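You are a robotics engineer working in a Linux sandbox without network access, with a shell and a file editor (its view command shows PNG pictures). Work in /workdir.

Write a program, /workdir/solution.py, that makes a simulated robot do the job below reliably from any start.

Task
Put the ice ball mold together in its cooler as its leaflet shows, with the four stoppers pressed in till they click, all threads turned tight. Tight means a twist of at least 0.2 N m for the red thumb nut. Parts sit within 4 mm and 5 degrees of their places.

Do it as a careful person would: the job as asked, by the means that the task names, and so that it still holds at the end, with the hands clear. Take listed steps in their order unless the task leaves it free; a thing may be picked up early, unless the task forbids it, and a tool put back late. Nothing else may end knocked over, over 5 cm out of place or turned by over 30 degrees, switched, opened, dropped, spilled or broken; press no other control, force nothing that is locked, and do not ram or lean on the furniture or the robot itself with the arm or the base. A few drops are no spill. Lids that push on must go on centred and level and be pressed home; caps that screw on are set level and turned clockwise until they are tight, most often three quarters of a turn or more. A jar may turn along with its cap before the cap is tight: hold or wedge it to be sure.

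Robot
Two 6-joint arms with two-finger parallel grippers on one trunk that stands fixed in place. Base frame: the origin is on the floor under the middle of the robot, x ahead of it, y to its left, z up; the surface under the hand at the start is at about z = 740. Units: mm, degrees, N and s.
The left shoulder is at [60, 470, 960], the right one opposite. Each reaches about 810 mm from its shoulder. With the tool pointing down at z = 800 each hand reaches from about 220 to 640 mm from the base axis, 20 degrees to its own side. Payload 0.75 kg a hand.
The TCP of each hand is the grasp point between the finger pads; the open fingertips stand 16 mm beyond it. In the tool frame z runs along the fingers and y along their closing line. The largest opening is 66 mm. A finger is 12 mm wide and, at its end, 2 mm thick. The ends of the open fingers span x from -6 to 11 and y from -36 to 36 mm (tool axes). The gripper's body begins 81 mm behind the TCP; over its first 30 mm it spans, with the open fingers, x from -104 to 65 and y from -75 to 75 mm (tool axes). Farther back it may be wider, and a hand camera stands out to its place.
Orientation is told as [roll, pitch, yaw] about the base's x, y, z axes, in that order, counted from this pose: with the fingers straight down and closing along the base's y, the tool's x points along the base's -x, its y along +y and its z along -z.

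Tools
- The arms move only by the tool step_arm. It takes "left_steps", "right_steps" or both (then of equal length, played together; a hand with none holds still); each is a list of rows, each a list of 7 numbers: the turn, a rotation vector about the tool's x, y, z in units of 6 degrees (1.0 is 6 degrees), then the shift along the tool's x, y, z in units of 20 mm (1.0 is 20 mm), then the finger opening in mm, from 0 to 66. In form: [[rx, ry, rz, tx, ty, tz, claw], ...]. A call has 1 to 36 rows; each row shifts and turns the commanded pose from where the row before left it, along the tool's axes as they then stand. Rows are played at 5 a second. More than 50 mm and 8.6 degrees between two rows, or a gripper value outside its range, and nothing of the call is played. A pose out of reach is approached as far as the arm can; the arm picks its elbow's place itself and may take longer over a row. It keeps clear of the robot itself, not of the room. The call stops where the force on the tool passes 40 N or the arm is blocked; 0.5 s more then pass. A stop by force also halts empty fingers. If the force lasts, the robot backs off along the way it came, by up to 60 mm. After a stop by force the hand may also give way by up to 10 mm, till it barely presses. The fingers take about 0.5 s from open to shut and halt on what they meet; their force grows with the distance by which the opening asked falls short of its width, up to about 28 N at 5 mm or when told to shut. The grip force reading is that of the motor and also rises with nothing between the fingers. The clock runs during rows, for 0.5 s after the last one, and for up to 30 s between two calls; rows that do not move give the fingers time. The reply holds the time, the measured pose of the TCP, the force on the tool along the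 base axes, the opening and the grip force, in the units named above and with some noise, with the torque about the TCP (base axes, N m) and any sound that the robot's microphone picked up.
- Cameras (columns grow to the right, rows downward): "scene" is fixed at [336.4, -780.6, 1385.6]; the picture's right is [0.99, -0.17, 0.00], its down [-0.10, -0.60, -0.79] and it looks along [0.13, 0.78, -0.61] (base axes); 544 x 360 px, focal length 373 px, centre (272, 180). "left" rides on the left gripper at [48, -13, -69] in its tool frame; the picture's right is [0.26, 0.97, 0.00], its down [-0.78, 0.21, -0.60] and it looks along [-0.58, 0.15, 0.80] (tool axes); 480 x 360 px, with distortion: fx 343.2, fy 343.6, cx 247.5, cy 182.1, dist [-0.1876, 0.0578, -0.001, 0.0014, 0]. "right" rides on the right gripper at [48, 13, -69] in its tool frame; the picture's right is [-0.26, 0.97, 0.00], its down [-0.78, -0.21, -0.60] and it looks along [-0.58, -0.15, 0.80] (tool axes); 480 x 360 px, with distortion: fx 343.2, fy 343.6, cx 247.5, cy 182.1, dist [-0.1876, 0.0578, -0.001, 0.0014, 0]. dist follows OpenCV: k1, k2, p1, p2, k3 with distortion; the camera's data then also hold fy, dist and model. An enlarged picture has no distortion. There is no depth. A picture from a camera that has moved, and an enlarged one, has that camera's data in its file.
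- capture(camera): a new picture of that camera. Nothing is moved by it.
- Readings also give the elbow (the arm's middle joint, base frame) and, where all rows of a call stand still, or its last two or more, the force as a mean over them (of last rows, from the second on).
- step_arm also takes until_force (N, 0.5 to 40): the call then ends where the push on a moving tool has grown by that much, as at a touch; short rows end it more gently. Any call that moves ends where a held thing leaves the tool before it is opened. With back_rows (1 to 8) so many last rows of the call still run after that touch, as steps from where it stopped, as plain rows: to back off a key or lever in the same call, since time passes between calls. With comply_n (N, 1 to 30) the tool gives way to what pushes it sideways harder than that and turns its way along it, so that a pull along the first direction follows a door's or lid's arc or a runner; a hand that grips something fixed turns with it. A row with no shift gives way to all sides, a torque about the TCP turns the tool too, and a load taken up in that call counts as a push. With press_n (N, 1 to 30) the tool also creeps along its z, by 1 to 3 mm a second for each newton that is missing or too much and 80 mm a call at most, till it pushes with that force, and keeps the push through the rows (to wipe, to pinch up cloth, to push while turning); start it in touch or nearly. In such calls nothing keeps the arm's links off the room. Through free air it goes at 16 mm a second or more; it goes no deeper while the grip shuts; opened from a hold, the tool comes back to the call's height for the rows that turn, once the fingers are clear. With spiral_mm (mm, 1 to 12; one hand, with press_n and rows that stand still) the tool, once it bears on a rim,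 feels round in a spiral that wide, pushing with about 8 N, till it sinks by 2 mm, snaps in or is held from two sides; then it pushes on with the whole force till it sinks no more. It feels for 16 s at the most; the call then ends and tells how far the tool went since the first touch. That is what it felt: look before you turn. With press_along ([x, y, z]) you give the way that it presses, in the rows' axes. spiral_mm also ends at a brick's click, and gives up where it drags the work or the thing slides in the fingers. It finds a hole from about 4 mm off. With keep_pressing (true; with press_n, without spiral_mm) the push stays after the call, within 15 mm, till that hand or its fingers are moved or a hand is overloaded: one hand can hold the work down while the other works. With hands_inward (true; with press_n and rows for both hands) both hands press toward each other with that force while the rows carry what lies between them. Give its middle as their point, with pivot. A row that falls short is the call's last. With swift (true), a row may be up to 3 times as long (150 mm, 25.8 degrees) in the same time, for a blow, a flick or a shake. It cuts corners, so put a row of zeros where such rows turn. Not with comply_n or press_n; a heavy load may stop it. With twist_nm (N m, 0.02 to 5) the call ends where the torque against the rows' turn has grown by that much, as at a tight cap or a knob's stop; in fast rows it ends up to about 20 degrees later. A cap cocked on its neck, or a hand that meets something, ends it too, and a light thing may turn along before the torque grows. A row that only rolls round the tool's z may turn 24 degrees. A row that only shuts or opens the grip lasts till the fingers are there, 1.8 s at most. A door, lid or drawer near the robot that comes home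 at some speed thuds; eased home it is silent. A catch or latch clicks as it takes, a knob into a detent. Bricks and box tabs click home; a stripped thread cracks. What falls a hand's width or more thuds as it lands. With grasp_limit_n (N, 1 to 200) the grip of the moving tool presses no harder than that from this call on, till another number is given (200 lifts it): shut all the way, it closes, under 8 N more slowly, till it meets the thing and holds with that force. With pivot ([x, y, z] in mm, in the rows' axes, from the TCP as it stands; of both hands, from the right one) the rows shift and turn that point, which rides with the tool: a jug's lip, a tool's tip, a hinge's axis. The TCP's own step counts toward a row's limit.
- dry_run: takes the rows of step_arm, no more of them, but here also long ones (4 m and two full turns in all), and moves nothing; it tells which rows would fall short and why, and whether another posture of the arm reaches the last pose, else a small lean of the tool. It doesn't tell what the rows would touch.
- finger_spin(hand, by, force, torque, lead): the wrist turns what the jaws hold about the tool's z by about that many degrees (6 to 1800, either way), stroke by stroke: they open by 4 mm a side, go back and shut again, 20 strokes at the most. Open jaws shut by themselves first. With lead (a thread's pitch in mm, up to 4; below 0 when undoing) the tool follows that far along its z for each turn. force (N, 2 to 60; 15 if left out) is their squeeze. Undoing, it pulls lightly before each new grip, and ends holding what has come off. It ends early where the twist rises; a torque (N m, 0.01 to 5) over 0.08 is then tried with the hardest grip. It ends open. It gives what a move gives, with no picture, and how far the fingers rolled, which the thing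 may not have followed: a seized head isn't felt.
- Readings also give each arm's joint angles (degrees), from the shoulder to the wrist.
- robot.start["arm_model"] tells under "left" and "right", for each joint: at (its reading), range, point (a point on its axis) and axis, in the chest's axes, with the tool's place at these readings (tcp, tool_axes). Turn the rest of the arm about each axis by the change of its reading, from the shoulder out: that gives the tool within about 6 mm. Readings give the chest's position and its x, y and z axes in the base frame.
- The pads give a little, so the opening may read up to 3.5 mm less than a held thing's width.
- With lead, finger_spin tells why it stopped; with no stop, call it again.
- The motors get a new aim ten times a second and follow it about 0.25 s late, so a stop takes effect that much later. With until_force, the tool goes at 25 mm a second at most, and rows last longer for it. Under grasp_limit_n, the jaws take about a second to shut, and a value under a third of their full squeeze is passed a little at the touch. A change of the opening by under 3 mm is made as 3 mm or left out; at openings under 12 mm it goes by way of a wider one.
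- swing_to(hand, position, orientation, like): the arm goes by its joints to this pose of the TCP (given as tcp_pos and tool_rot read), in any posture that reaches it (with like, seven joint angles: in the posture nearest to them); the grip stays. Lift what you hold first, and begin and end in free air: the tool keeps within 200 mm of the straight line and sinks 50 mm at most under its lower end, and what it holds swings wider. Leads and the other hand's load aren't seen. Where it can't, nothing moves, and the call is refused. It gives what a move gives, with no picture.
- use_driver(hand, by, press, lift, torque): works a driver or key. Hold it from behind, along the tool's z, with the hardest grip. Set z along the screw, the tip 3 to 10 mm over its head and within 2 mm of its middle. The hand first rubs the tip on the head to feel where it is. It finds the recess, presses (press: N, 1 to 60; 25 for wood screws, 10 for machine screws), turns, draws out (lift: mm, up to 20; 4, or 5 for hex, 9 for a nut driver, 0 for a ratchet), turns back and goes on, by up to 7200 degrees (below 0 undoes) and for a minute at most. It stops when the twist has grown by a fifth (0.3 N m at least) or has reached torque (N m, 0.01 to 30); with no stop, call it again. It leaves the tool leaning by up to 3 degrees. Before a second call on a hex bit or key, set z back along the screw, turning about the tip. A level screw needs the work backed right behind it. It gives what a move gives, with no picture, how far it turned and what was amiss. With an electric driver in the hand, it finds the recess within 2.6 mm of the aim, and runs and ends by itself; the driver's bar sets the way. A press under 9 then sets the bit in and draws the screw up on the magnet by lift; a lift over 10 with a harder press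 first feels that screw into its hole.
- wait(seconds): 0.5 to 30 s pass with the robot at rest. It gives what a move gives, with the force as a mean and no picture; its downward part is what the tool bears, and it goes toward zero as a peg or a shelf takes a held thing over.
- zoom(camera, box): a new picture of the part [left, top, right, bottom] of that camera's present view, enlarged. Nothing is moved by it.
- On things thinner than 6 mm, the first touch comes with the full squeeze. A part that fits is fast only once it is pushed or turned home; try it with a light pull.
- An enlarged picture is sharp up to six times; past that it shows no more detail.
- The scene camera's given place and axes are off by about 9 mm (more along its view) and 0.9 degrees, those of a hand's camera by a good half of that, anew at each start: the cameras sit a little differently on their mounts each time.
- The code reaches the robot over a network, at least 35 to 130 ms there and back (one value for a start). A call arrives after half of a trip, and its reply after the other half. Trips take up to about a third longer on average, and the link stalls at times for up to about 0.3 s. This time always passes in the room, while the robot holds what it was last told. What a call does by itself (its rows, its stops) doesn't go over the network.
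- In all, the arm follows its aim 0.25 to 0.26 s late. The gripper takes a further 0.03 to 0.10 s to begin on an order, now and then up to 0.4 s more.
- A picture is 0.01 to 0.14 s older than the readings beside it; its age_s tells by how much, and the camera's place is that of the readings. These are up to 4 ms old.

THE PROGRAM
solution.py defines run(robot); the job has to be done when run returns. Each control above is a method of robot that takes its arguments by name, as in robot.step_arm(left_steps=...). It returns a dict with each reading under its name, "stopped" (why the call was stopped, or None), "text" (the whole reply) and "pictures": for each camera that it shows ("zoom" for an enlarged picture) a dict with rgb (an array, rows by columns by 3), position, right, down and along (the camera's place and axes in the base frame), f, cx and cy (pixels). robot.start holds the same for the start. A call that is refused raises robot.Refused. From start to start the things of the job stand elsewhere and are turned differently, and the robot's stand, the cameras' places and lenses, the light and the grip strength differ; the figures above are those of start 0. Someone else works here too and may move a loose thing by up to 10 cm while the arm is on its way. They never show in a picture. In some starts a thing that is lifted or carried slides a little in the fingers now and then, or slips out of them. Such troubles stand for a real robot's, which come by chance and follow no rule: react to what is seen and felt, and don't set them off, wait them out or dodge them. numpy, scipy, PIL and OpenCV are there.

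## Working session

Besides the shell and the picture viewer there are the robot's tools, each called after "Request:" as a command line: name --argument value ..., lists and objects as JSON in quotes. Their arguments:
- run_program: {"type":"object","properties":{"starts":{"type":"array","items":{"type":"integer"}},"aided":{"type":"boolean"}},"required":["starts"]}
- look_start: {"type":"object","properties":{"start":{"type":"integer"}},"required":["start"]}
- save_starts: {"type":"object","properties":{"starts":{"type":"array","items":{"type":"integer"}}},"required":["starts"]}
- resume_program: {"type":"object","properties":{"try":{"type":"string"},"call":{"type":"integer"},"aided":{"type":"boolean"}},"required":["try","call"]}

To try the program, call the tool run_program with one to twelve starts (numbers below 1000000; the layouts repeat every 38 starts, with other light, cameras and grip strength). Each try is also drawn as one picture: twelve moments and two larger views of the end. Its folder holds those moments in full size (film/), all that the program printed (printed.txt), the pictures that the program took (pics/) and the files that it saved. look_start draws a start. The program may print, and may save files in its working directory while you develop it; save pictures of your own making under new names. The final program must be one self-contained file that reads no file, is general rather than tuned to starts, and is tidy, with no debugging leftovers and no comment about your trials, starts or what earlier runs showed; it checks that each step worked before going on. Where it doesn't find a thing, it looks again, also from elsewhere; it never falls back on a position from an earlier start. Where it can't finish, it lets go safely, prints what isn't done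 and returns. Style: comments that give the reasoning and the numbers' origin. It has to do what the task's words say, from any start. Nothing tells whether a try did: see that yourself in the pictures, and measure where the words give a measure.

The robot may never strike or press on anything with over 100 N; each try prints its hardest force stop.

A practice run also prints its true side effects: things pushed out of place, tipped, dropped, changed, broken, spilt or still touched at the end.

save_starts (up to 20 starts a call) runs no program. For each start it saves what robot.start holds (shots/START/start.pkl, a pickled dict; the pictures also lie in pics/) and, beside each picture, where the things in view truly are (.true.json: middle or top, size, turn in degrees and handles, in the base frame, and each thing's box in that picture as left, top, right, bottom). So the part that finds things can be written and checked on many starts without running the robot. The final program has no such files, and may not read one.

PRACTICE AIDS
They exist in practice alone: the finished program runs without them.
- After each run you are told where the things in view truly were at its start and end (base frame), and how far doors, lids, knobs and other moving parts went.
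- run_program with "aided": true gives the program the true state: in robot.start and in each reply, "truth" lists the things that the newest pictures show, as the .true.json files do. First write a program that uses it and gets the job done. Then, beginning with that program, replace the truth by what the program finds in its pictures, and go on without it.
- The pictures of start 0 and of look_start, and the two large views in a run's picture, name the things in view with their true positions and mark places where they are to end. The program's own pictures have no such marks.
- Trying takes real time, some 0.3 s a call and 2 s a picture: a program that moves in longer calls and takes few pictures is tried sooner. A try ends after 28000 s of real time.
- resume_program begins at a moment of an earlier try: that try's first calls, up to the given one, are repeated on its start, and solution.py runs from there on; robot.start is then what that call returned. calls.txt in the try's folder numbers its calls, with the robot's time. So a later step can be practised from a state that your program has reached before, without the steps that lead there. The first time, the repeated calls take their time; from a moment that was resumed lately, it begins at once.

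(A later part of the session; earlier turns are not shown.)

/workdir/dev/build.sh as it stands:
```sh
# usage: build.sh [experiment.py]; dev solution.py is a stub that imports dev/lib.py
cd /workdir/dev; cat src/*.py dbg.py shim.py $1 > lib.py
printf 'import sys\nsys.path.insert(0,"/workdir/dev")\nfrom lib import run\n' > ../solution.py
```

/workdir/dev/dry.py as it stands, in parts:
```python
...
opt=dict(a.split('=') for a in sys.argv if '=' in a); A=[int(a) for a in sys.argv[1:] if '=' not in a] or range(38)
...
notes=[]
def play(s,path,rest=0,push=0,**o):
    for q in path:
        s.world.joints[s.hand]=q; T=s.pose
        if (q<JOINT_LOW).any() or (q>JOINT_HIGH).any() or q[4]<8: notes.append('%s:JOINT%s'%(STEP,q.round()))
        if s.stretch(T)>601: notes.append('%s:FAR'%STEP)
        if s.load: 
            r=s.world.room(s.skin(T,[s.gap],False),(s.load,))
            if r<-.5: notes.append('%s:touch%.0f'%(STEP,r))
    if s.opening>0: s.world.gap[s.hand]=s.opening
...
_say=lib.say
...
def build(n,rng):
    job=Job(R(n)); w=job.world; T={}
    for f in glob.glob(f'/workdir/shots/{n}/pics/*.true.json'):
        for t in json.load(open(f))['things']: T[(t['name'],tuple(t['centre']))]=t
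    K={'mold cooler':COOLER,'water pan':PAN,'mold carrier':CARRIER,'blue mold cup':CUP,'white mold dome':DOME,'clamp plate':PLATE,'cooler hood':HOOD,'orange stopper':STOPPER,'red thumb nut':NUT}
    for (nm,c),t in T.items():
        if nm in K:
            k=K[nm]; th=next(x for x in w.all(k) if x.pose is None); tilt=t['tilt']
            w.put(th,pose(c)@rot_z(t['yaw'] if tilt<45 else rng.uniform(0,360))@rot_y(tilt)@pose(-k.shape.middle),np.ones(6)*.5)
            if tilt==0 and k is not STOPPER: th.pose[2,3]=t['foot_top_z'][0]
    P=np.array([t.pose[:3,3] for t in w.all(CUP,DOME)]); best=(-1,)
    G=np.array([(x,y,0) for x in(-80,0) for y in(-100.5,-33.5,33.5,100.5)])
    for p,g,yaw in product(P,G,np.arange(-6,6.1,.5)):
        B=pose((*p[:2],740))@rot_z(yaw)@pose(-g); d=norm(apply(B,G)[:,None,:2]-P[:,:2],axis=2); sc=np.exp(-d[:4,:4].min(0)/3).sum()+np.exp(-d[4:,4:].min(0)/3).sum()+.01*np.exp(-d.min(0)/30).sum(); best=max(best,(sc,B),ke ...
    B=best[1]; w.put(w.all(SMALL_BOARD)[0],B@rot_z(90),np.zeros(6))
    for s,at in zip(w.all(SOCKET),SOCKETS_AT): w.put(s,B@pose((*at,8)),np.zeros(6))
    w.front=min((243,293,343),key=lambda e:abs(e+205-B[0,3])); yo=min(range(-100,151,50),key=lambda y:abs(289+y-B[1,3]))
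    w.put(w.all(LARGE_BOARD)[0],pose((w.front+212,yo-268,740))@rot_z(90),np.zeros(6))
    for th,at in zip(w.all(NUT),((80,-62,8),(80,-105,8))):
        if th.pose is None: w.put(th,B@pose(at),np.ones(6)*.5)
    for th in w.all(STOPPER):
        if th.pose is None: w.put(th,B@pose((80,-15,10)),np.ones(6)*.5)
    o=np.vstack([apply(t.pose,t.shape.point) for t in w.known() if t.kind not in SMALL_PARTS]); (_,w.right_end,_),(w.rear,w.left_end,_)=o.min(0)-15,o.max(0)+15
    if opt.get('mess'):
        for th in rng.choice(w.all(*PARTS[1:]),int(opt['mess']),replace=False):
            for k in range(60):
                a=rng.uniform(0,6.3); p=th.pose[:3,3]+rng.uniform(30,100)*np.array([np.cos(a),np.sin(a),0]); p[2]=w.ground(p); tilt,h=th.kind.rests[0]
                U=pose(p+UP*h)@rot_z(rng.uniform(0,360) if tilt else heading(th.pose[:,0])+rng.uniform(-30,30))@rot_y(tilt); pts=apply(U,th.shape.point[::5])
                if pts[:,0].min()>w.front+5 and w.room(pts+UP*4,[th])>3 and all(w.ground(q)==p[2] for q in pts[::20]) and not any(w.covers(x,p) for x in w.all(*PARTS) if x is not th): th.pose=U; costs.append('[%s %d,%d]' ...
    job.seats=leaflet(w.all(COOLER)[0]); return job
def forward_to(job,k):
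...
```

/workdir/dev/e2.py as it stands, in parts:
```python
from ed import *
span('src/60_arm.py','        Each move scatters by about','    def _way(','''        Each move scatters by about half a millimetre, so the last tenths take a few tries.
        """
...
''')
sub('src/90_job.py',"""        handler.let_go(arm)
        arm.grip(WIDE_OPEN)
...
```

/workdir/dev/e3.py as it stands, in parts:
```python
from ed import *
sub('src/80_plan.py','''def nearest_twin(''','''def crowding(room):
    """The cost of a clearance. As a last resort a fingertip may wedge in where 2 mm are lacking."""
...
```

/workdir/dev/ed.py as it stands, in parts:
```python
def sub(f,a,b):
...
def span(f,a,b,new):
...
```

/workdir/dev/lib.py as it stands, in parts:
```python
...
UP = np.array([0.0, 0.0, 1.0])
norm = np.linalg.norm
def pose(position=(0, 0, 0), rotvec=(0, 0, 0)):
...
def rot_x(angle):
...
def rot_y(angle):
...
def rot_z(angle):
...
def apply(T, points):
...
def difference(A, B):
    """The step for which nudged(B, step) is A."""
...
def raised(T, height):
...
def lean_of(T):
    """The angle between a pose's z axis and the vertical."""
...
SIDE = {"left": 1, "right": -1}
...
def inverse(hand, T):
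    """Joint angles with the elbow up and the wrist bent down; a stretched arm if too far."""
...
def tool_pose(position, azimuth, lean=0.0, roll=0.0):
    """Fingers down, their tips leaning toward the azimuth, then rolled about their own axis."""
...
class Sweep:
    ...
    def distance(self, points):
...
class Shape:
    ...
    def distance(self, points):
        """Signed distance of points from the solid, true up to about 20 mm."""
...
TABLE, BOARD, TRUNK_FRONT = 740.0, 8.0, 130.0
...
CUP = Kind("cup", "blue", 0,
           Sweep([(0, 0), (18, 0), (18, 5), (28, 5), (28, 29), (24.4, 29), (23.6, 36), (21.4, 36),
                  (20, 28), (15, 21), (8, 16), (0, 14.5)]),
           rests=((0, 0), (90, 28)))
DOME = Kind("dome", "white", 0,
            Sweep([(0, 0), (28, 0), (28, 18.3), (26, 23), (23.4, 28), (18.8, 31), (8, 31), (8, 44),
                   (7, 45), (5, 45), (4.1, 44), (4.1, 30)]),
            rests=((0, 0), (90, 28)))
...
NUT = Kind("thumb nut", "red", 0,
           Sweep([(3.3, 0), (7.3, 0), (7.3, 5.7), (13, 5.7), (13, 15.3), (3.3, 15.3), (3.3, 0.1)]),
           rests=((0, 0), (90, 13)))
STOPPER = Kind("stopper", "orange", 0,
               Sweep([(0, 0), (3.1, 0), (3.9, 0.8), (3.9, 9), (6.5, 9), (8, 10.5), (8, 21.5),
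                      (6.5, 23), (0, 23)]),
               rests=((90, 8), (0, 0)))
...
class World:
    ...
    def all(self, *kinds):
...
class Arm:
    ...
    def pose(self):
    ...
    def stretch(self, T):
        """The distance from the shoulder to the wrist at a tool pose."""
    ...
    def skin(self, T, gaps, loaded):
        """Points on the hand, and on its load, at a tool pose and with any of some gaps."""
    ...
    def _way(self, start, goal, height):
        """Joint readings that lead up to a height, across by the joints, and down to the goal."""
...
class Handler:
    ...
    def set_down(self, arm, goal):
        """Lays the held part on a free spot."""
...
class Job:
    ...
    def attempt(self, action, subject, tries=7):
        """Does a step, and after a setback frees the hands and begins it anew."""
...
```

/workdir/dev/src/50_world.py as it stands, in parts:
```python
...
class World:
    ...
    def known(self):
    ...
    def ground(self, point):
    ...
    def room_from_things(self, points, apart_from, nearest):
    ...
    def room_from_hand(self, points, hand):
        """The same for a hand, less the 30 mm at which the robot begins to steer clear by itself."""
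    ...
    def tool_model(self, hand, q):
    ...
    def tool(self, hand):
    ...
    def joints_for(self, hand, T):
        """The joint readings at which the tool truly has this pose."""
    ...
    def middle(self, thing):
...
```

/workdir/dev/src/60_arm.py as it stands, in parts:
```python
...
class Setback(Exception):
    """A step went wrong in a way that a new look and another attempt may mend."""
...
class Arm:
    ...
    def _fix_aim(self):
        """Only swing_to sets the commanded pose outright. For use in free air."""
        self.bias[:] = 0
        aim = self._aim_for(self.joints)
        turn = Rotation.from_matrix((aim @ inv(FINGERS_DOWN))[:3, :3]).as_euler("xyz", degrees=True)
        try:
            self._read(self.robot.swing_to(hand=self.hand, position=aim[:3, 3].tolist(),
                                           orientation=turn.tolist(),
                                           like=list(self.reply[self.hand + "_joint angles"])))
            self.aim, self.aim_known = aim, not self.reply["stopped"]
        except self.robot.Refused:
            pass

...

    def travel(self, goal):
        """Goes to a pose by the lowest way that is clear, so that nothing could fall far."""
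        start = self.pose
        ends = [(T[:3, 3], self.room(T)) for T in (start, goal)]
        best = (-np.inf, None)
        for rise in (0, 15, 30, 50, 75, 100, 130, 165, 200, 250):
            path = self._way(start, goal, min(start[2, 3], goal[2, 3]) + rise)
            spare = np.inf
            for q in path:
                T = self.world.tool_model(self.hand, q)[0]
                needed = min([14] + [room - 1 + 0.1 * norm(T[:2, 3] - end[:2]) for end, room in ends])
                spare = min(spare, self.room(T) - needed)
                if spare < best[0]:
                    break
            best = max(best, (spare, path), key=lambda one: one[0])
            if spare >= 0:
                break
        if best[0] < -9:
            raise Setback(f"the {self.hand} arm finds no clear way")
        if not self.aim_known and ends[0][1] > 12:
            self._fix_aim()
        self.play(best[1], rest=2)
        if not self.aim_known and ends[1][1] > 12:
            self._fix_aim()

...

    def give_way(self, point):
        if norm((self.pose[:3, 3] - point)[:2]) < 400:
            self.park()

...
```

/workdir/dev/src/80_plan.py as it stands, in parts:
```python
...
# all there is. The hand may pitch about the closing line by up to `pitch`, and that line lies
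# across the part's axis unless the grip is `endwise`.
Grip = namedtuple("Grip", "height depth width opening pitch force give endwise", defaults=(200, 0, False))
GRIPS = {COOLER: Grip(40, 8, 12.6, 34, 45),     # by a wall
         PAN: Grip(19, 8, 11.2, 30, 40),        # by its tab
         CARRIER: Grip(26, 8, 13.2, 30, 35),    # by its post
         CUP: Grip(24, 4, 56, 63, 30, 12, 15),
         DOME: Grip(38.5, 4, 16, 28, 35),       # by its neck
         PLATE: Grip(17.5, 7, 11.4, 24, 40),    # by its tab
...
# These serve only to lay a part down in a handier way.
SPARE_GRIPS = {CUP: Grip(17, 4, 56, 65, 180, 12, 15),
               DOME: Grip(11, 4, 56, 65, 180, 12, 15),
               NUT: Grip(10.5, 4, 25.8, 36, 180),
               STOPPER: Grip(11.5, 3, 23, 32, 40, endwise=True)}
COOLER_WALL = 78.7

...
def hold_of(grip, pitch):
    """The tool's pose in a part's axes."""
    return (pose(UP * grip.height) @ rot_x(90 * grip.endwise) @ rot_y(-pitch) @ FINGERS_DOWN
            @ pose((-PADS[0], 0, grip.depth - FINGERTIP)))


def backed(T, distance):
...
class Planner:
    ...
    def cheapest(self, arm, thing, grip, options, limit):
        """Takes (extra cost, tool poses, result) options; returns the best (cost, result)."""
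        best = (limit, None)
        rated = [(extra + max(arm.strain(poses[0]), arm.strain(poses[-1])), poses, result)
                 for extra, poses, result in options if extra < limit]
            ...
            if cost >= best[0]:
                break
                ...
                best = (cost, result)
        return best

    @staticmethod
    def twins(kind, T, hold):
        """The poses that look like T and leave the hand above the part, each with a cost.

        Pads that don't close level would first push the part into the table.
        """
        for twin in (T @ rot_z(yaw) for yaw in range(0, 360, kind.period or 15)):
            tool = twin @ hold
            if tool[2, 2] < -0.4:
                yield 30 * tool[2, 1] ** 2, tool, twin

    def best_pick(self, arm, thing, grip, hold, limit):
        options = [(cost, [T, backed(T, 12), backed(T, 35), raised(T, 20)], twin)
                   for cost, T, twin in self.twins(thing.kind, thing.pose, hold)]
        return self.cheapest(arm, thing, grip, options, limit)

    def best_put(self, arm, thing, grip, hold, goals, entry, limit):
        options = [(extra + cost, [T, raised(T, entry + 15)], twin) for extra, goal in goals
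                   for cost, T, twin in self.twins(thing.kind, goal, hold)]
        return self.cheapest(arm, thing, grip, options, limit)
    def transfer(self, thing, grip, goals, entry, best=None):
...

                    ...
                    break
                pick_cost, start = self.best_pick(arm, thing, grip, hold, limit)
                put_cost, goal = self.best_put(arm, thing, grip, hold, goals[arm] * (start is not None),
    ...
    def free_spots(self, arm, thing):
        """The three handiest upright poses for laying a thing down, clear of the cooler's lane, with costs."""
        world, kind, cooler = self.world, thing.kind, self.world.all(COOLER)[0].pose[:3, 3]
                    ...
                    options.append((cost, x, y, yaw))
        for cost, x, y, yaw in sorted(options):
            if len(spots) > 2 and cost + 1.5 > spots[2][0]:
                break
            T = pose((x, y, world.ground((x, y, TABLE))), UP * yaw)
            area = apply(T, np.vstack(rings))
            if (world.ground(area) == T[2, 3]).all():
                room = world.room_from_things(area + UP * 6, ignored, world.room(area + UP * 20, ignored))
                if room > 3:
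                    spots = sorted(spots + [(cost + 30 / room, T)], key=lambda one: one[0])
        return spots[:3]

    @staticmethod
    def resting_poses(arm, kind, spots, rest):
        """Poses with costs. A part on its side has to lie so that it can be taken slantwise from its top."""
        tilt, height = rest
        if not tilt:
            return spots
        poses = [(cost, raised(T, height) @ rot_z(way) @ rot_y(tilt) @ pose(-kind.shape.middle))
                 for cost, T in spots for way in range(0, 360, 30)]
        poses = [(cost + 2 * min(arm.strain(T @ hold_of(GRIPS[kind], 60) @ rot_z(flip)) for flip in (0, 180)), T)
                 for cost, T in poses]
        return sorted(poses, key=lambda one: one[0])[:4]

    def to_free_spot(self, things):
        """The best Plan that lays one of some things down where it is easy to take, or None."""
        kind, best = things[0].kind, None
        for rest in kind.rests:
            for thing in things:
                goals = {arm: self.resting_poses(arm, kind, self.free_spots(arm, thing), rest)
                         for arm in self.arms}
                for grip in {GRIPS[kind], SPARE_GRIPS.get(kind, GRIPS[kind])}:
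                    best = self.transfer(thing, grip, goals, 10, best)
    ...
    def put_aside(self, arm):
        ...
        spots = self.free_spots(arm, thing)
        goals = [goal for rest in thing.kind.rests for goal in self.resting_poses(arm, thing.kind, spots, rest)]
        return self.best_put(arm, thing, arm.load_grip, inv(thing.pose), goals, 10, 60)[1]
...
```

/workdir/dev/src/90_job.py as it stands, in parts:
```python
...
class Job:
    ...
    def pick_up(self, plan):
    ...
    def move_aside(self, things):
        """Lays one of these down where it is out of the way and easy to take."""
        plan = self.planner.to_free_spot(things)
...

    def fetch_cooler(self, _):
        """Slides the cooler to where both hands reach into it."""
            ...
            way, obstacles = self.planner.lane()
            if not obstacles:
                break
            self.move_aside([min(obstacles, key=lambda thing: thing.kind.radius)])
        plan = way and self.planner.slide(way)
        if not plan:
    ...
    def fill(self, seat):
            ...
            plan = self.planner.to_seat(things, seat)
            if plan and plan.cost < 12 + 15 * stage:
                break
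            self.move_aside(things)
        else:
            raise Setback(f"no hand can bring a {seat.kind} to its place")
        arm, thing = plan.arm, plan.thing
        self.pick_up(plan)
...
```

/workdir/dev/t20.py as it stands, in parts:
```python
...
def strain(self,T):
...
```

```bash
cd /workdir/dev; cat t20.py; cat dbg.py shim.py; cat ed.py; cat lg
```

```text
from dry import *
import dry
def strain(self,T):
    if self.stretch(T)>LONGEST_REACH: return 'F'
    q=inverse(self.hand,T)
    if (q < JOINT_LOW + 5).any() or (q > JOINT_HIGH - 5).any(): return 'J'
    if q[4]<20: return 's'
    return '+' if abs(q[3])<85 else '1' if abs(q[3])<110 else '2' if abs(q[3])<135 else '3'
for n in A:
    dry.costs=[]; job=build(n,np.random.default_rng(n)); forward_to(job,18); w=job.world; print(n,job.workplace[:2,3])
    for s in job.seats[14:18]: s.thing.pose=raised(s.thing.pose,1.3)
    for s in job.seats[14:18]:
        print(' seat',s.pose()[:2,3])
        for pitch in (45,55,65):
            row=[]
            for arm in job.arms[::-1]:
              for sg in (1,-1):
                hold=hold_of(GRIPS[STOPPER],sg*pitch); o=''
                for az in range(-180,180,15):
                    T=pose(s.pose()[:3,3]+UP*2)@rot_z(bearing(arm.hand,s.pose()[:3,3])+az+180*(sg<0))@hold; c=strain(arm,T)
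                    o+='.' if c in 'FJs' else c if w.room(arm.skin(T,(24,11),False),(s.thing,))>1 else 'x'
                row.append(o)
            print('   ',pitch,' | '.join(row))
import pickle, time, sys, os
np.set_printoptions(precision=2, suppress=True, linewidth=200)
def overlay(g,rgb,k=1):
    im=cv2.resize(np.ascontiguousarray(rgb),None,fx=k,fy=k,interpolation=cv2.INTER_CUBIC); w=g.world; back=inv(g.camera); K=[(t,back@w.where(t)) for t in w.known() if g.in_frame(t)]
    for t,T in K:
        s=Sighting.__new__(Sighting); s.view,s.shape,s.pose=g.view,t.shape,T; s.others=[(o.shape,inv(U)) for o,U in K if o is not t and o.kind not in BOARDS and norm(U[:3,3]-T[:3,3])<t.shape.reach+o.shape.reach+60]
        s._choose_edges(); U=g.view.project(apply(T,t.shape.point[s.index]))
        for u,o in zip(U,s.outline): cv2.circle(im,tuple(np.round((u+0.5)*k-0.5).astype(int).tolist()),0 if k<2 else 1,((0,255,0) if t.seen else (255,0,0)) if o else (255,0,255),-1)
    cs,_=cv2.findContours(cv2.resize(g.view.clear,None,fx=k,fy=k),cv2.RETR_LIST,cv2.CHAIN_APPROX_SIMPLE); cv2.drawContours(im,cs,-1,(255,255,0),1)
    return im
def _kind(name): return next(k for k in globals().values() if isinstance(k,Kind) and k.name==name)
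def _shape(name): return _kind(name).shape
Kind.__reduce__=lambda s:(_kind,(s.name,))
def _sq(name,q): return _shape(name) if q==1 else Shape(*_shape(name).sweeps,squash=q)
Shape.__reduce__=lambda s:(_sq,(next(k.name for k in globals().values() if isinstance(k,Kind) and k.body is s.sweeps[0]),s.scale[1]))
def flute(g,t,Ns=(24,)):
    T=g.world.where(t); T=pose(T[:3,3]); a=np.arange(0,360,1.)*RAD; out=np.c_[np.cos(a),np.sin(a),0*a]; eye=apply(inv(T),g.camera[:3,3]); v=0
    for z in (8,10,12):
        px=g.view.project(apply(inv(g.camera)@T,12.7*out+UP*z)); v=v+np.log(g.view.sample(g.view.image,px)[:,0]+8)
    wt=np.clip(out@unit(eye*(1,1,0))-.6,0,1); v=v-np.convolve(np.r_[v[-7:],v,v[:7]],np.ones(15)/15,'valid')
    c=[np.sum(wt*v*np.exp(1j*N*a))/wt.sum() for N in Ns]
    return [(round(abs(x),3),round(np.angle(x)/RAD/N,1)) for x,N in zip(c,Ns)]
def tipdepth(g,t):
    """height of the rod's far top edge over the bore's near rim, in the vertical plane through the axis"""
    T=pose(g.world.where(t)[:3,3]); eye=apply(inv(T),g.camera[:3,3])-UP*15; side=unit(np.cross(UP,eye)); xs=np.linspace(-.6,.6,7); zs=np.arange(5,26,.01)
    im=View.sample(g.view.image,g.view.project(apply(inv(g.camera)@T,xs[None,:,None]*side+zs[:,None,None]*UP)),cv2.INTER_CUBIC).mean(1); k=eye[2]/norm(eye[:2])
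    G=np.gradient(cv2.GaussianBlur(im[:,1:2],(1,0),0,sigmaY=8)[:,0])
    def edge(z,s):
        m=abs(zs-z)<1.1; v=np.clip(s*G[m]-.5*(s*G[m]).max(),0,None); return (v*zs[m]).sum()/v.sum()
    return edge(15.6+2.05*k,-1)-2.05*k-(edge(15-4.1*k,1)+4.1*k)

# ---- dev shim
import json, traceback, glob, re
START=int((re.findall(r'start(\d+)',os.getcwd())+['1'])[0])
cv2.setNumThreads(1)
class Rec:
    def __init__(s,robot): s.r=robot; s.start=robot.start; s.Refused=robot.Refused; s.n=0; s.log=[]; s.t=0; s.truth=robot.start.get('truth')
    def __getattr__(s,name):
        if name.startswith('__'): raise AttributeError(name)
        def f(**kw):
            s.n+=1; r=getattr(s.r,name)(**kw); s.t=r.get('t',s.t); s.last=r; s.truth=r.get('truth') or s.truth
            s.log.append((name,kw,{k:v for k,v in r.items() if k!='pictures'}))
            extra={k:v for k,v in r.items() if not k.startswith(('left','right','chest')) and k not in('t','text','pictures','truth','stops so far') and not k.startswith('stopped ') and v is not None and (not hasattr(v,'__len__') or len(v))}
            if extra and name!='zoom': say('  [%s]'%name,extra)
            return r
        return f
REC=None; LOG=None
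def say(*a):
    global LOG
    if REC is None: return print(*a) if 'v=1' in sys.argv else None
    LOG=LOG or open('log.txt','w'); print('%4d %4.0f'%(REC.n,REC.t),*a,file=LOG,flush=True)
_pic0=Arm.picture; _sight0=Glance.sight
def _sg(self,t,within=np.inf):
    f=_sight0(self,t,within); s=f[0]
    if within==np.inf and s.share>.3 and (s.support<.5 or s.fill<.3 or s.surprise>25): say('    miss %s share %.2f sup %.2f fill %.2f sur %.0f'%(t,s.share,s.support,s.fill,s.surprise))
    return f
Glance.sight=_sg
def _picture(self,*a,**k):
    p=_pic0(self,*a,**k); os.makedirs('g',exist_ok=True); w=self.world; c=w.cov; w.cov=c.astype(np.float32); before=pickle.dumps(w); w.cov=c
    pickle.dump((before,self.hand,{k:(cv2.imencode('.jpg',v,[cv2.IMWRITE_JPEG_QUALITY,97,cv2.IMWRITE_JPEG_SAMPLING_FACTOR,cv2.IMWRITE_JPEG_SAMPLING_FACTOR_444])[1] if k=='rgb' else v) for k,v in p.items()}),open('g/%04d.pkl'%REC.n,'wb'))
    return p
Arm.picture=_picture
Arm.__getstate__=lambda s:{k:v for k,v in s.__dict__.items() if k!='robot'}
def dump(w):
    for t in w.known(): T=w.where(t); say('   ',t,T[:3,3],round(heading(T[:,0]),1),round(lean_of(T),1))

_play0=Arm.play
def _play(self,path,rest=0,push=0.,**o):
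    q0=self.joints.copy(); known=self.aim_known; b=self.bias.copy(); _play0(self,path,rest,push,**o)
    if path and REC: pickle.dump(dict(n=REC.n,hand=self.hand,q0=q0,path=np.array(path),aim=inverse(self.hand,self.aim),q=self.joints.copy(),push=push,rest=rest,known=known,bias=b,load=self.load and self.load.kind.name,F=self.reply[self.hand+'_ft_force']),open('moves.pkl','ab'))
Arm.play=_play
def sub(f,a,b):
    p='/workdir/dev/'+f; s=open(p).read(); assert s.count(a)==1,(s.count(a),a); open(p,'w').write(s.replace(a,b))
def span(f,a,b,new):
    p='/workdir/dev/'+f; s=open(p).read(); i=s.index(a); j=s.index(b,i+1) if b else len(s); open(p,'w').write(s[:i]+new+s[j:])
#!/bin/sh
# lg RUN START [pattern to drop]
grep -vE "sees|miss |down |load |try |height |press |above |stops so far|${3:-zzzz}" /workdir/runs/$(printf %03d $1)_start$2/log.txt | sed '/cpu /q' | cut -c1-190
```

```bash
cd /workdir/dev; cat > e4.py <<'EOF'
from ed import *
f='src/80_plan.py'
sub(f,'''    def best_pick(self, arm, thing, grip, hold, limit):
        options = [(cost, [T, backed(T, 12), backed(T, 35), raised(T, 20)], twin)
                   for cost, T, twin in self.twins(thing.kind, thing.pose, hold)]''','''    def best_pick(self, arm, thing, grip, hold, start, limit):
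        options = [(cost, [T, backed(T, 12), backed(T, 35), raised(T, 22)], twin)
                   for cost, T, twin in self.twins(thing.kind, start, hold)]''')
sub(f,"self.best_pick(arm, thing, grip, hold, limit)","self.best_pick(arm, thing, grip, hold, thing.pose, limit)")
span(f,'''        for cost, x, y, yaw in sorted(options):
            if len(spots) > 2''','''    def to_free_spot''','''        for cost, x, y, yaw in sorted(options):
            if len(spots) > 3 and cost + 1.5 > spots[3][0]:
                break
            T = pose((x, y, world.ground((x, y, TABLE))), UP * yaw)
            rivals = [one for one in spots if norm(difference(one[1], T)) < 45]
            bar = min([one[0] for one in rivals], default=np.inf)
            area = apply(T, np.vstack(rings))
            if cost + 1.5 < bar and (world.ground(area) == T[2, 3]).all():
                room = world.room_from_things(area + UP * 6, ignored, world.room(area + UP * 20, ignored))
                if room > 3 and cost + 30 / room < bar:
                    spots = [one for one in spots if norm(difference(one[1], T)) >= 45]
                    spots = sorted(spots + [(cost + 30 / room, T)], key=lambda one: one[0])
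        return spots[:4]

    def resting_poses(self, arm, thing, spots, rest):
        """Poses with costs. A part on its side has to lie so that it can be taken slantwise from its top."""
        (tilt, height), grip = rest, GRIPS[thing.kind]
        if not tilt:
            return spots
        poses = [(cost, raised(T, height) @ rot_z(way) @ rot_y(tilt) @ pose(-thing.shape.middle))
                 for cost, T in spots for way in range(0, 360, 30)]
        poses = [(cost + 2 * min(self.best_pick(arm, thing, grip, hold_of(grip, pitch), T, 10)[0]
                                 for pitch in (-50, 50)), T) for cost, T in poses]
        return sorted(poses, key=lambda one: one[0])[:4]

''')
sub(f,'"""The three handiest upright poses for laying a thing down, clear of the cooler\'s lane, with costs."""','"""Up to four handy poses for standing a thing clear of the cooler\'s lane, well apart, with costs."""')
sub(f,"self.resting_poses(arm, kind, self.free_spots(arm, thing), rest)","self.resting_poses(arm, thing, self.free_spots(arm, thing), rest)")
sub(f,"self.resting_poses(arm, thing.kind, spots, rest)","self.resting_poses(arm, thing, spots, rest)")
sub('dry.py',"    if opt.get('mess'):","""    for th in w.all(STOPPER):
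        if lean_of(th.pose)>45:
            m=w.middle(th); U0=th.pose; tr=[pose(m)@rot_z(a)@pose(-m)@U0 for a in rng.uniform(0,360,40)]
            th.pose=max(tr,key=lambda U:min(w.room_from_things(apply(U,th.shape.point[::3])+UP*.3,[th],5),0))
    if opt.get('mess'):""")
EOF
python3 e4.py; sh build.sh xc.py; export OMP_NUM_THREADS=1 OPENBLAS_NUM_THREADS=1; (python3 dry.py st=1 $(seq 0 2 37) > d0.txt 2>&1 &  python3 dry.py st=1 $(seq 1 2 37) > d1.txt 2>&1; wait); sort -n d0.txt d1.txt | cut -c1-250
```

```text
0 sto^16 sto7 sto^19 sto7 |  | 5 13s
1  |  | 3 9s
2 sto3 sto8 sto^8 sto8 sto^8 sto7 |  | 5 11s
3 sto4 sto10 sto^9 sto8 | 21:no hand gets at the stopper FAILED | 4 11s
4 sto3 sto8 sto^8 sto7 |  | 3 7s
5 sto^8 sto7 sto8 sto^9 sto7 |  | 7 12s
6 sto^8 sto7 |  | 3 9s
7 sto^7 sto7 sto^18 sto7 |  | 5 12s
8 sto3 |  | 3 9s
9 sto10 sto^17 sto7 |  | 3 8s
10 sto7 |  | 3 8s
11  |  | 3 9s
12 sto9 sto9 sto9 sto9 | 19:touch-2 19:touch-3 19:touch-1 19:touch-5 19:touch-6 19:touch-4 20:the left arm finds no clear way FAILED | 2 6s
13 sto8 sto8 |  | 2 7s
14 sto9 sto11 |  | 2 6s
15 sto4 sto3 sto10 |  | 2 6s
16  |  | 3 9s
17 sto8 sto^8 sto7 sto^27 sto7 |  | 5 11s
18 sto^8 sto6 |  | 3 8s
19 sto^8 sto7 sto^8 sto7 sto^8 sto7 |  | 7 17s
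20 sto^9 sto7 |  | 3 9s
21 sto9 sto^8 sto7 |  | 3 7s
22 sto^8 sto7 sto^14 sto7 |  | 4 11s
23 sto8 sto^23 sto7 |  | 3 7s
24 sto^9 sto7 sto^9 sto6 |  | 4 10s
25 sto8 sto^8 sto^8 sto^8 | 20:the left arm finds no clear way FAILED | 2 13s
26  |  | 3 8s
27 sto8 sto^8 sto7 |  | 3 8s
28 sto3 sto^8 sto7 sto^8 sto7 sto^10 sto7 |  | 6 16s
29 sto9 sto^8 sto7 |  | 4 9s
30 sto^8 sto7 sto^9 sto7 |  | 4 10s
31 sto^9 sto6 |  | 3 9s
32 sto^8 sto7 |  | 3 10s
33 sto4 sto3 sto^9 sto8 |  | 3 8s
34  |  | 3 9s
35 sto^12 sto7 |  | 4 9s
36 sto3 sto^23 sto7 |  | 3 9s
37 sto3 sto12 sto^8 sto7 sto^13 sto7 |  | 5 11s
```

```bash
cd /workdir/dev; export OMP_NUM_THREADS=1 OPENBLAS_NUM_THREADS=1; python3 dry.py st=1 v=1 3 12 25 | cut -c1-250; cat > t21.py <<'EOF'
from dry import *
import dry
_tr=Arm.travel
def tr(s,goal):
    try: _tr(s,goal)
    except Setback:
        print('start',s.pose[:3,3],s.joints,'room',s.room(s.pose),'goal',goal[:3,3],s.world.joints_for(s.hand,goal),s.room(goal),'other',s.other.pose[:3,3],s.world.room_from_hand(s.skin(goal,[66],True),s.other.hand))
        for rise in (0,50,130):
            p=s._way(s.pose,goal,min(s.pose[2,3],goal[2,3])+rise); print(rise,[round(s.room(s.world.tool_model(s.hand,q)[0])) for q in p])
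        raise
Arm.travel=tr
for n in A:
    dry.costs=[]; job=build(n,np.random.default_rng(n)); forward_to(job,14); w=job.world; print(n,job.workplace[:2,3],w.rear)
    for t in w.all(STOPPER,SOCKET,SMALL_BOARD): print(t,t.pose[:3,3],t.pose[:3,2])
    try:
      for i in range(14,18):
        dry.STEP=i; job.attempt(job.fill,job.seats[i],1); print(job.seats[i].pose()[:3,3],notes)
    except Setback as e: print(e)
EOF
python3 t21.py 3 12 25 | cut -c1-300
```

```text
plan stopper left 3.6 [585.  174.5 750. ] 0 lean 25 25 to [416.  -76.5 848. ] False
plan stopper left 9.8 [575.68 380.   748.  ] 90 lean 35 55 to [348.  -76.5 848. ] False
plan stopper left 8.9 [546.23 254.98 756.  ] 90 lean 0 0 to [403.04 151.25 756.  ] False
plan stopper left 7.8 [403.04 151.25 756.  ] 90 lean 40 50 to [416.   -8.5 848. ] False
SETBACK no hand gets at the stopper
SETBACK no hand gets at the stopper
SETBACK no hand gets at the stopper
3 sto4 sto10 sto^9 sto8 | 21:no hand gets at the stopper FAILED | 4 10s
plan stopper left 1.4 [574.26 318.74 750.  ] 0 lean 0 0 to [418.    48.04 848.  ] False
plan stopper left 8.7 [536.56 380.81 756.  ] 90 lean 25 65 to [350.    48.04 848.  ] False
plan stopper left 9.2 [566.41 450.11 756.  ] 90 lean 25 65 to [418.   116.04 848.  ] False
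SETBACK the left arm finds no clear way
plan stopper left 9.2 [566.41 450.11 756.  ] 90 lean 25 65 to [418.   116.04 848.  ] False
SETBACK the left arm finds no clear way
plan stopper left 9.2 [566.41 450.11 756.  ] 90 lean 25 65 to [418.   116.04 848.  ] False
SETBACK the left arm finds no clear way
12 sto9 sto9 sto9 sto9 | 19:touch-2 19:touch-3 19:touch-1 19:touch-5 19:touch-6 19:touch-4 20:the left arm finds no clear way FAILED | 2 6s
plan stopper left 1.3 [574.8  379.79 750.  ] 0 lean 0 0 to [416.  75. 848.] False
plan stopper left 8.2 [563.92 413.82 756.  ] 90 lean 25 65 to [348.  75. 848.] False
plan stopper left 7.6 [576.16 302.91 756.  ] 90 lean 5 5 to [401.5 277.  756. ] True
SETBACK the left arm finds no clear way
plan stopper left 7.6 [576.16 302.91 756.  ] 90 lean 5 5 to [401.5 277.  756. ] True
SETBACK the left arm finds no clear way
plan stopper left 7.6 [576.16 302.91 756.  ] 90 lean 5 5 to [401.5 277.  756. ] True
SETBACK the left arm finds no clear way
25 sto8 sto^8 sto^8 sto^8 | 20:the left arm finds no clear way FAILED | 2 13s
3 [382.  -42.5] 685.0
stopper [575.68 380.   748.  ] [-0.49 -0.87  0.  ]
stopper [546.23 254.98 756.  ] [0.94 0.35 0.  ]
stopper [629.72  85.33 756.  ] [-0.58 -0.81  0.  ]
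stopper [585.  174.5 750. ] [0. 0. 1.]
small board [505.  189.5 740. ] [0. 0. 1.]
socket [585.  300.5 748. ] [0. 0. 1.]
socket [585.  258.5 748. ] [0. 0. 1.]
socket [585.  216.5 748. ] [0. 0. 1.]
socket [585.  174.5 748. ] [0. 0. 1.]
[416.  -76.5 846. ] []
[348.  -76.5 846. ] []
[416.   -8.5 846. ] []
no hand gets at the stopper
12 [384.    82.04] 680.0
stopper [566.41 450.11 756.  ] [-0.91  0.43  0.  ]
stopper [560.6 435.8 756. ] [ 0.64 -0.77  0.  ]
stopper [536.56 380.81 756.  ] [ 0.73 -0.68  0.  ]
stopper [574.26 318.74 750.  ] [0. 0. 1.]
small board [494.83 336.52 740.  ] [0. 0. 1.]
socket [578.66 444.66 748.  ] [0. 0. 1.]
socket [577.19 402.69 748.  ] [0. 0. 1.]
socket [575.72 360.71 748.  ] [0. 0. 1.]
socket [574.26 318.74 748.  ] [0. 0. 1.]
[418.    48.04 846.  ] ['17:no hand gets at the stopper']
[350.    48.04 846.  ] ['17:no hand gets at the stopper', '15:touch-2', '15:touch-3', '15:touch-1', '15:touch-2', '15:touch-5', '15:touch-5', '15:touch-6', '15:touch-5', '15:touch-4', '15:touch-4', '15:touch-2', '15:touch-2', '15:touch-2', '15:touch-4', '15:touch-5', '15:touch-5', '15:touch-3', '15:
start [331.8   29.84 890.19] [-75.8   62.89  40.43  56.35 110.75  63.36] room 7.016134289429253 goal [523.33 470.34 829.77] [  5.35  22.27 110.62 -27.27  27.92  52.6 ] 19.75 other [ 261.06  -73.74 1066.89] 20
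0 [7, 2, 0, -4, -6, -5, -3, -3, -4, -4, -3, -4, -4, -4, -4, 3, 9, 14, 20, 20, 20, 20, 20, 20, 20, 20, 20, 20, 20, 20, 20, 20, 20, 20, 20, 20, 20]
50 [7, 0, -4, -5, -6, -3, 3, -1, -3, -5, -3, -1, -5, 4, 20, 20, 20, 20, 20, 20, 20, 20, 20, 20, 20, 20, 20, 20, 20, 20, 20, 20, 20, 20, 20, 20]
130 [-8, -16, -30, -30, -30, -30, -30, -30, -30, -10, 16, 20, 20, 20, 20, 20, 20, 20, 20, 20, 20, 20, 20, 20, 20, 20, 20, 20, 20, 20, 20, 20, 20, 20, 20, 20, 20, 20, 20, 20, 20, 20, 20]
the left arm finds no clear way
25 [382. 109.] 684.0
stopper [584.01 360.19 756.  ] [0.52 0.85 0.  ]
stopper [563.92 413.82 756.  ] [-0.86 -0.51  0.  ]
stopper [576.16 302.91 756.  ] [ 0.51 -0.86  0.  ]
stopper [574.8  379.79 750.  ] [0. 0. 1.]
small board [493.87 388.47 740.  ] [0. 0. 1.]
socket [564.91 505.4  748.  ] [0. 0. 1.]
socket [568.21 463.53 748.  ] [0. 0. 1.]
socket [571.5  421.66 748.  ] [0. 0. 1.]
socket [574.8  379.79 748.  ] [0. 0. 1.]
[416.  75. 846.] ['17:no hand gets at the stopper', '15:touch-2', '15:touch-3', '15:touch-1', '15:touch-2', '15:touch-5', '15:touch-5', '15:touch-6', '15:touch-5', '15:touch-4', '15:touch-4', '15:touch-2', '15:touch-2', '15:touch-2', '15:touch-4', '15:touch-5', '15:touch-5', '15:touch-3', '15:touch-
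[348.  75. 846.] ['17:no hand gets at the stopper', '15:touch-2', '15:touch-3', '15:touch-1', '15:touch-2', '15:touch-5', '15:touch-5', '15:touch-6', '15:touch-5', '15:touch-4', '15:touch-4', '15:touch-2', '15:touch-2', '15:touch-2', '15:touch-4', '15:touch-5', '15:touch-5', '15:touch-3', '15:touch-
start [329.8   56.8  890.19] [-75.32  54.99  56.25  54.42 105.86  56.76] room 7.090440872877565 goal [585.51 295.07 836.95] [-17.08  51.65  50.55  -3.73  81.19 133.07] 19.75 other [ 262.71  -49.59 1066.89] 20
0 [7, 0, 0, -6, -5, -3, 0, -2, -2, -2, 0, 0, 6, 20, 20, 20, 20, 20, 20, 20, 20]
50 [7, -3, -4, -6, -6, -4, 3, 12, 13, 15, 20, 20, 20, 20, 20, 20, 20, 20, 20, 20, 20, 20, 20]
130 [-6, -15, -25, -30, -30, -30, -30, -30, -30, -30, -4, 20, 20, 20, 20, 20, 20, 20, 20, 20, 20, 20, 20, 20, 20, 20, 20, 20, 20, 20, 20, 20]
the left arm finds no clear way
```

```bash
cd /workdir/dev; export OMP_NUM_THREADS=1 OPENBLAS_NUM_THREADS=1; cat > t22.py <<'EOF'
from dry import *
import dry
n=3;dry.costs=[]; job=build(n,np.random.default_rng(n)); forward_to(job,14); w=job.world
t=w.all(STOPPER)[2]; arm=job.arms[1]
print(w.middle(t))
for grip in (SPARE_GRIPS[STOPPER],GRIPS[STOPPER]):
  for pitch in (0,30,-30,150):
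    hold=hold_of(grip,pitch)
    for c,T,tw in job.planner.twins(STOPPER,t.pose,hold):
        print(grip.endwise,pitch,round(c,1),round(180-lean_of(T)),round(arm.stretch(T)),inverse(arm.hand,T),arm.strain(T),w.room(arm.skin(T,(grip.opening,20),False),(t,)))
  break
EOF
python3 t22.py; grep -h -A0 -o '"name": "orange stopper"[^}]*' /workdir/shots/3/pics/*scene*.true.json | cut -c1-300
```

```text
[623.  76. 756.]
True 0 0.0 60 875 [ -35.14   85.     11.24    0.87  143.76 -179.  ] inf -101.25666710960456
True 0 0.0 45 837 [ -35.12   82.29   11.24    0.58  131.47 -179.18] inf -53.12488630450332
True 0 0.0 30 791 [ -35.08   80.09   11.24    0.37  118.68 -179.26] inf -19.711093875827373
True 0 0.0 15 739 [ -35.04   78.59   11.24    0.19  105.18 -179.28] inf 0.4769822692838943
True 0 0.0 0 684 [ -34.98   78.03   11.24    0.     90.73 -179.25] inf 5.0
True 0 0.0 15 629 [ -34.92   78.7    11.24   -0.22   75.07 -179.15] inf 4.0
True 0 0.0 30 579 [ -34.84   63.78   45.75   -0.69   40.47 -178.71] inf 3.25
True 0 0.0 45 537 [ -34.77   57.52   66.2    -3.48   11.31 -175.91] inf -4.25
True 0 0.0 60 511 [ -34.71   57.98   76.11 -176.35   14.12   -3.03] inf -36.42304845413241
True 30 0.0 60 511 [ -34.71   57.98   76.11 -176.35   14.12   -3.03] inf -36.42304845413264
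True 30 0.0 60 875 [ -35.14   85.     11.24    0.87  143.76 -179.  ] inf -101.25666710960468
True 30 0.0 45 837 [ -35.12   82.29   11.24    0.58  131.47 -179.18] inf -53.12488630450321
True 30 0.0 30 791 [ -35.08   80.09   11.24    0.37  118.68 -179.26] inf -19.711093875827373
True 30 0.0 15 739 [ -35.04   78.59   11.24    0.19  105.18 -179.28] inf 0.4769822692838943
True 30 0.0 0 684 [ -34.98   78.03   11.24   -0.     90.73 -179.25] inf 5.0
True 30 0.0 15 629 [ -34.92   78.7    11.24   -0.22   75.07 -179.15] inf 4.0
True 30 0.0 30 579 [ -34.84   63.78   45.75   -0.69   40.47 -178.71] inf 3.25
True 30 0.0 45 537 [ -34.77   57.52   66.2    -3.48   11.31 -175.91] inf -4.25
True -30 0.0 60 875 [ -35.14   85.     11.24    0.87  143.76 -179.  ] inf -101.25666710960468
True -30 0.0 45 837 [ -35.12   82.29   11.24    0.58  131.47 -179.18] inf -53.12488630450321
True -30 0.0 30 791 [ -35.08   80.09   11.24    0.37  118.68 -179.26] inf -19.711093875827373
True -30 0.0 15 739 [ -35.04   78.59   11.24    0.19  105.18 -179.28] inf 0.4769822692838943
True -30 0.0 0 684 [ -34.98   78.03   11.24    0.     90.73 -179.25] inf 5.0
True -30 0.0 15 629 [ -34.92   78.7    11.24   -0.22   75.07 -179.15] inf 4.0
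True -30 0.0 30 579 [ -34.84   63.78   45.75   -0.69   40.47 -178.71] inf 3.25
True -30 0.0 45 537 [ -34.77   57.52   66.2    -3.48   11.31 -175.91] inf -4.25
True -30 0.0 60 511 [ -34.71   57.98   76.11 -176.35   14.12   -3.03] inf -36.42304845413253
True 150 0.0 60 875 [ -35.14   85.     11.24    0.87  143.76 -179.  ] inf -101.25666710960468
True 150 0.0 45 837 [ -35.12   82.29   11.24    0.58  131.47 -179.18] inf -53.12488630450321
True 150 0.0 30 791 [ -35.08   80.09   11.24    0.37  118.68 -179.26] inf -19.711093875827373
True 150 0.0 15 739 [ -35.04   78.59   11.24    0.19  105.18 -179.28] inf 0.4769822692838943
True 150 0.0 0 684 [ -34.98   78.03   11.24   -0.     90.73 -179.25] inf 5.0
True 150 0.0 15 629 [ -34.92   78.7    11.24   -0.22   75.07 -179.15] inf 4.0
True 150 0.0 30 579 [ -34.84   63.78   45.75   -0.69   40.47 -178.71] inf 3.25
True 150 0.0 45 537 [ -34.77   57.52   66.2    -3.48   11.31 -175.91] inf -4.25
True 150 0.0 60 511 [ -34.71   57.98   76.11 -176.35   14.12   -3.03] inf -36.42304845413253
"name": "orange stopper", "centre": [570.0, 370.0, 748.0], "size": [16.0, 16.0, 23.0], "yaw": -72.0, "tilt": 90, "foot_top_z": [737.0, 759.0]
"name": "orange stopper", "centre": [557.0, 259.0, 756.0], "size": [16.0, 16.0, 23.0], "yaw": -100.0, "tilt": 90, "foot_top_z": [748.0, 764.0]
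"name": "orange stopper", "centre": [623.0, 76.0, 756.0], "size": [16.0, 16.0, 23.0], "yaw": 148.0, "tilt": 90, "foot_top_z": [748.0, 764.0], "box": [244, 133, 251, 140]
```

```bash
cd /workdir/dev; cat > e5.py <<'EOF'
from ed import *
f='src/80_plan.py'
sub(f,'''# across the part's axis unless the grip is `endwise`.''','''# across the part's axis unless it is turned `endwise` by a right angle.''')
sub(f,"defaults=(200, 0, False))","defaults=(200, 0, 0))")
span(f,"SPARE_GRIPS = {CUP","COOLER_WALL =",'''SPARE_GRIPS = {CUP: [Grip(17, 4, 56, 65, 180, 12, 15)],
               DOME: [Grip(11, 4, 56, 65, 180, 12, 15)],
               NUT: [Grip(10.5, 4, 25.8, 36, 180)],
               STOPPER: [Grip(11.5, 3, 23, 32, 5, endwise=angle) for angle in (90, -90)]}
''')
sub(f,"rot_x(90 * grip.endwise)","rot_x(grip.endwise)")
sub(f,"for grip in {GRIPS[kind], SPARE_GRIPS.get(kind, GRIPS[kind])}:","for grip in [GRIPS[kind]] + SPARE_GRIPS.get(kind, []):")
sub(f,"if tool[2, 2] < -0.4:","if tool[2, 2] < -0.55:")
f='src/60_arm.py'
sub(f,'''    def travel(self, goal):
        """Goes to a pose by the lowest way that is clear, so that nothing could fall far."""
        start = self.pose
''','''    def _best_way(self, goal):
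        """The lowest way that is clear, so that nothing could fall far, and the room that it has to spare."""
        start = self.pose
''')
span(f,'''        if best[0] < -9:''','''    def give_way''','''        return best

    def travel(self, goal, ask_for_room=True):
        """Goes to a pose round all that is in the way. If need be, the other hand withdraws first."""
        spare, path = self._best_way(goal)
        if spare < -3 and ask_for_room and not self.other.load:
            self.other.park()
            spare, path = self._best_way(goal)
        if spare < -9:
            raise Setback(f"the {self.hand} arm finds no clear way")
        self._fix_aim()
        self.play(path, rest=2)
        self._fix_aim()

    def park(self):
        """Waits out of the other arm's way, high over its own end of the table."""
        T = tool_pose((330, 480 * SIDE[self.hand], TABLE + 280), 0)
        if norm(self.pose[:3, 3] - T[:3, 3]) > 60:
            self.travel(T, ask_for_room=False)

''')
sub(f,'''        """Only swing_to sets the commanded pose outright. For use in free air."""
''','''        """Only swing_to sets the commanded pose outright, and it is safe only in free air."""
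        if self.aim_known or self.room(self.pose) < 12:
            return
''')
f='src/90_job.py'
sub(f,'''            if not obstacles:
                break
            self.move_aside([min(obstacles, key=lambda thing: thing.kind.radius)])
''','''            obstacles = sorted(obstacles, key=lambda thing: thing.kind.radius)[:1]
            if not (obstacles and self.move_aside(obstacles)):
                break
''')
span(f,'''        """Lays one of these down where''','''    def fetch_cooler''','''        """Lays one of these down where it is out of the way and easy to take; tells whether it could."""
        plan = self.planner.to_free_spot(things)
        if plan:
            self.pick_up(plan)
            self.handler.set_down(plan.arm, plan.goal)
        return bool(plan)

''')
sub(f,'''            if plan and plan.cost < 12 + 15 * stage:
                break
            self.move_aside(things)
        else:
            raise Setback(f"no hand can bring a {seat.kind} to its place")
''','''            if stage == 3 or (plan and plan.cost < 12 + 15 * stage) or not self.move_aside(things):
                break
        if not plan:
            for thing in things:
                thing.misses, thing.may_have_tipped = 3, True
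            raise Setback(f"no hand can bring a {seat.kind} to its place")
''')
EOF
python3 e5.py; sh build.sh xc.py; export OMP_NUM_THREADS=1 OPENBLAS_NUM_THREADS=1; (python3 dry.py st=1 seed=1 $(seq 0 37) > d0.txt 2>&1 &  python3 dry.py st=1 seed=0 $(seq 0 37) > d1.txt 2>&1; wait); sort -n d0.txt d1.txt | grep -v "|  |" | cut -c1-250
```

```text
13 sto8 sto9 | 21:touch-2 | 2 6s
13 sto8 sto^8 sto7 | 21:touch-1 21:touch-4 21:touch-5 21:touch-3 | 2 6s
```

```bash
cd /workdir/dev; export OMP_NUM_THREADS=1 OPENBLAS_NUM_THREADS=1; wc -l d0.txt d1.txt; grep -hE "sto\^?[2-9][0-9]" d0.txt d1.txt; python3 - <<'EOF'
from ed import *
sub('dry.py',"if r<-.5: notes.append('%s:touch%.0f'%(STEP,r))","""if r<-.5: notes.append('%s:touch%.0f'%(STEP,r)); _say('TOUCH',r,[f.name for f in traceback.extract_stack()][-5:],T[:3,3],q,s.skin(T,[s.gap],False).min(0),s.skin(T,[s.gap],False).max(0),[t for t in s.world.known() if t is not s.load and t.shape.distance(apply(inv(t.pose),s.skin(T,[s.gap],False))).min()<0])""")
EOF
python3 dry.py st=1 v=1 13 | cut -c1-300;  python3 dry.py st=1 v=1 seed=1 13 | cut -c1-300
```

```text
  38 d0.txt
  38 d1.txt
  76 total
2 sto3 sto^8 sto8 sto^8 sto8 sto^24 sto7 |  | 5 12s
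17 sto8 sto^8 sto7 sto^27 sto7 |  | 4 10s
23 sto9 sto^23 sto7 |  | 3 8s
36 sto3 sto^23 sto7 |  | 3 8s
plan stopper left 1.8 [635.  324.5 750. ] 0 lean 10 10 to [458.    49.25 848.  ] 0
plan stopper left 1.7 [635.  368.  749.5] 0 lean 5 5 to [390.    49.25 848.  ] 0
plan stopper left 8.3 [608.17 523.27 748.  ] 90 lean 35 55 to [458.   117.25 848.  ] 0
plan stopper left 8.6 [617.79 246.04 756.  ] 90 lean 35 55 to [390.   117.25 848.  ] 0
TOUCH -1.75 ['attempt', 'fill', 'insert', 'travel', 'play'] [481.59 151.23 873.62] [-51.99  43.34  69.8   44.2   77.23  -4.65] [322.33 -25.02 856.48] [ 517.72  193.44 1074.27] [stopper]
TOUCH -1.5 ['attempt', 'fill', 'insert', 'travel', 'play'] [473.41 146.95 875.12] [-53.21  43.29  70.01  44.66  78.44   0.53] [313.73 -30.87 858.18] [ 509.85  186.71 1075.48] [stopper]
13 sto8 sto9 | 21:touch-2 | 2 7s
plan stopper left 1.8 [635.  324.5 750. ] 0 lean 10 10 to [458.    49.25 848.  ] 0
plan stopper left 1.7 [635.  368.  749.5] 0 lean 5 5 to [390.    49.25 848.  ] 0
plan stopper left 8.2 [610.35 228.74 756.  ] 90 lean 40 50 to [458.   117.25 848.  ] 0
plan stopper left 7.6 [600.52 501.77 748.  ] 90 lean 0 0 to [453.04 241.25 756.  ] 90
plan stopper left 7.0 [453.04 241.25 756.  ] 90 lean 40 50 to [390.   117.25 848.  ] 0
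TOUCH -0.75 ['attempt', 'fill', 'insert', 'travel', 'play'] [423.03 196.26 838.42] [-40.56  49.59  59.51   8.2  100.07 -85.03] [364.39  51.44 819.83] [ 567.23  253.34 1060.12] [thumb nut]
TOUCH -4.0 ['attempt', 'fill', 'insert', 'travel', 'play'] [420.4  190.44 841.94] [-42.6   49.46  59.37  11.2  100.32 -88.61] [355.73  36.58 822.83] [ 556.61  242.08 1064.28] [thumb nut]
TOUCH -4.0 ['attempt', 'fill', 'insert', 'travel', 'play'] [417.82 184.26 845.96] [-44.65  49.33  59.23  14.2  100.57 -92.18] [347.04  22.33 826.46] [ 544.99  230.53 1067.98] [carrier, thumb nut]
TOUCH -4.75 ['attempt', 'fill', 'insert', 'travel', 'play'] [415.24 177.71 850.48] [-46.69  49.21  59.1   17.2  100.82 -95.76] [338.37   8.66 830.71] [ 532.29  218.76 1071.19] [carrier, thumb nut]
TOUCH -5.0 ['attempt', 'fill', 'insert', 'travel', 'play'] [412.58 170.75 855.5 ] [-48.74  49.08  58.96  20.2  101.07 -99.33] [329.78  -4.44 835.58] [ 518.47  206.9  1073.91] [carrier, thumb nut]
TOUCH -4.0 ['attempt', 'fill', 'insert', 'travel', 'play'] [409.79 163.38 860.99] [ -50.79   48.95   58.82   23.19  101.33 -102.91] [321.11 -16.99 841.07] [ 503.91  195.03 1076.1 ] [carrier, thumb nut]
TOUCH -3.0 ['attempt', 'fill', 'insert', 'travel', 'play'] [406.79 155.61 866.97] [ -52.83   48.83   58.68   26.19  101.58 -106.48] [310.95 -29.   847.18] [ 491.48  183.29 1077.77] [thumb nut, stopper]
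TOUCH -2.75 ['attempt', 'fill', 'insert', 'travel', 'play'] [403.52 147.42 873.4 ] [ -54.88   48.7    58.54   29.19  101.83 -110.06] [300.96 -40.48 853.89] [ 477.93  171.76 1078.9 ] [thumb nut, stopper]
TOUCH -1.0 ['attempt', 'fill', 'insert', 'travel', 'play'] [399.9  138.85 880.29] [ -56.92   48.58   58.41   32.19  102.08 -113.63] [291.18 -51.44 861.19] [ 469.1   160.56 1079.49] [stopper]
13 sto8 sto^8 sto7 | 21:touch-1 21:touch-4 21:touch-5 21:touch-3 | 2 7s
```

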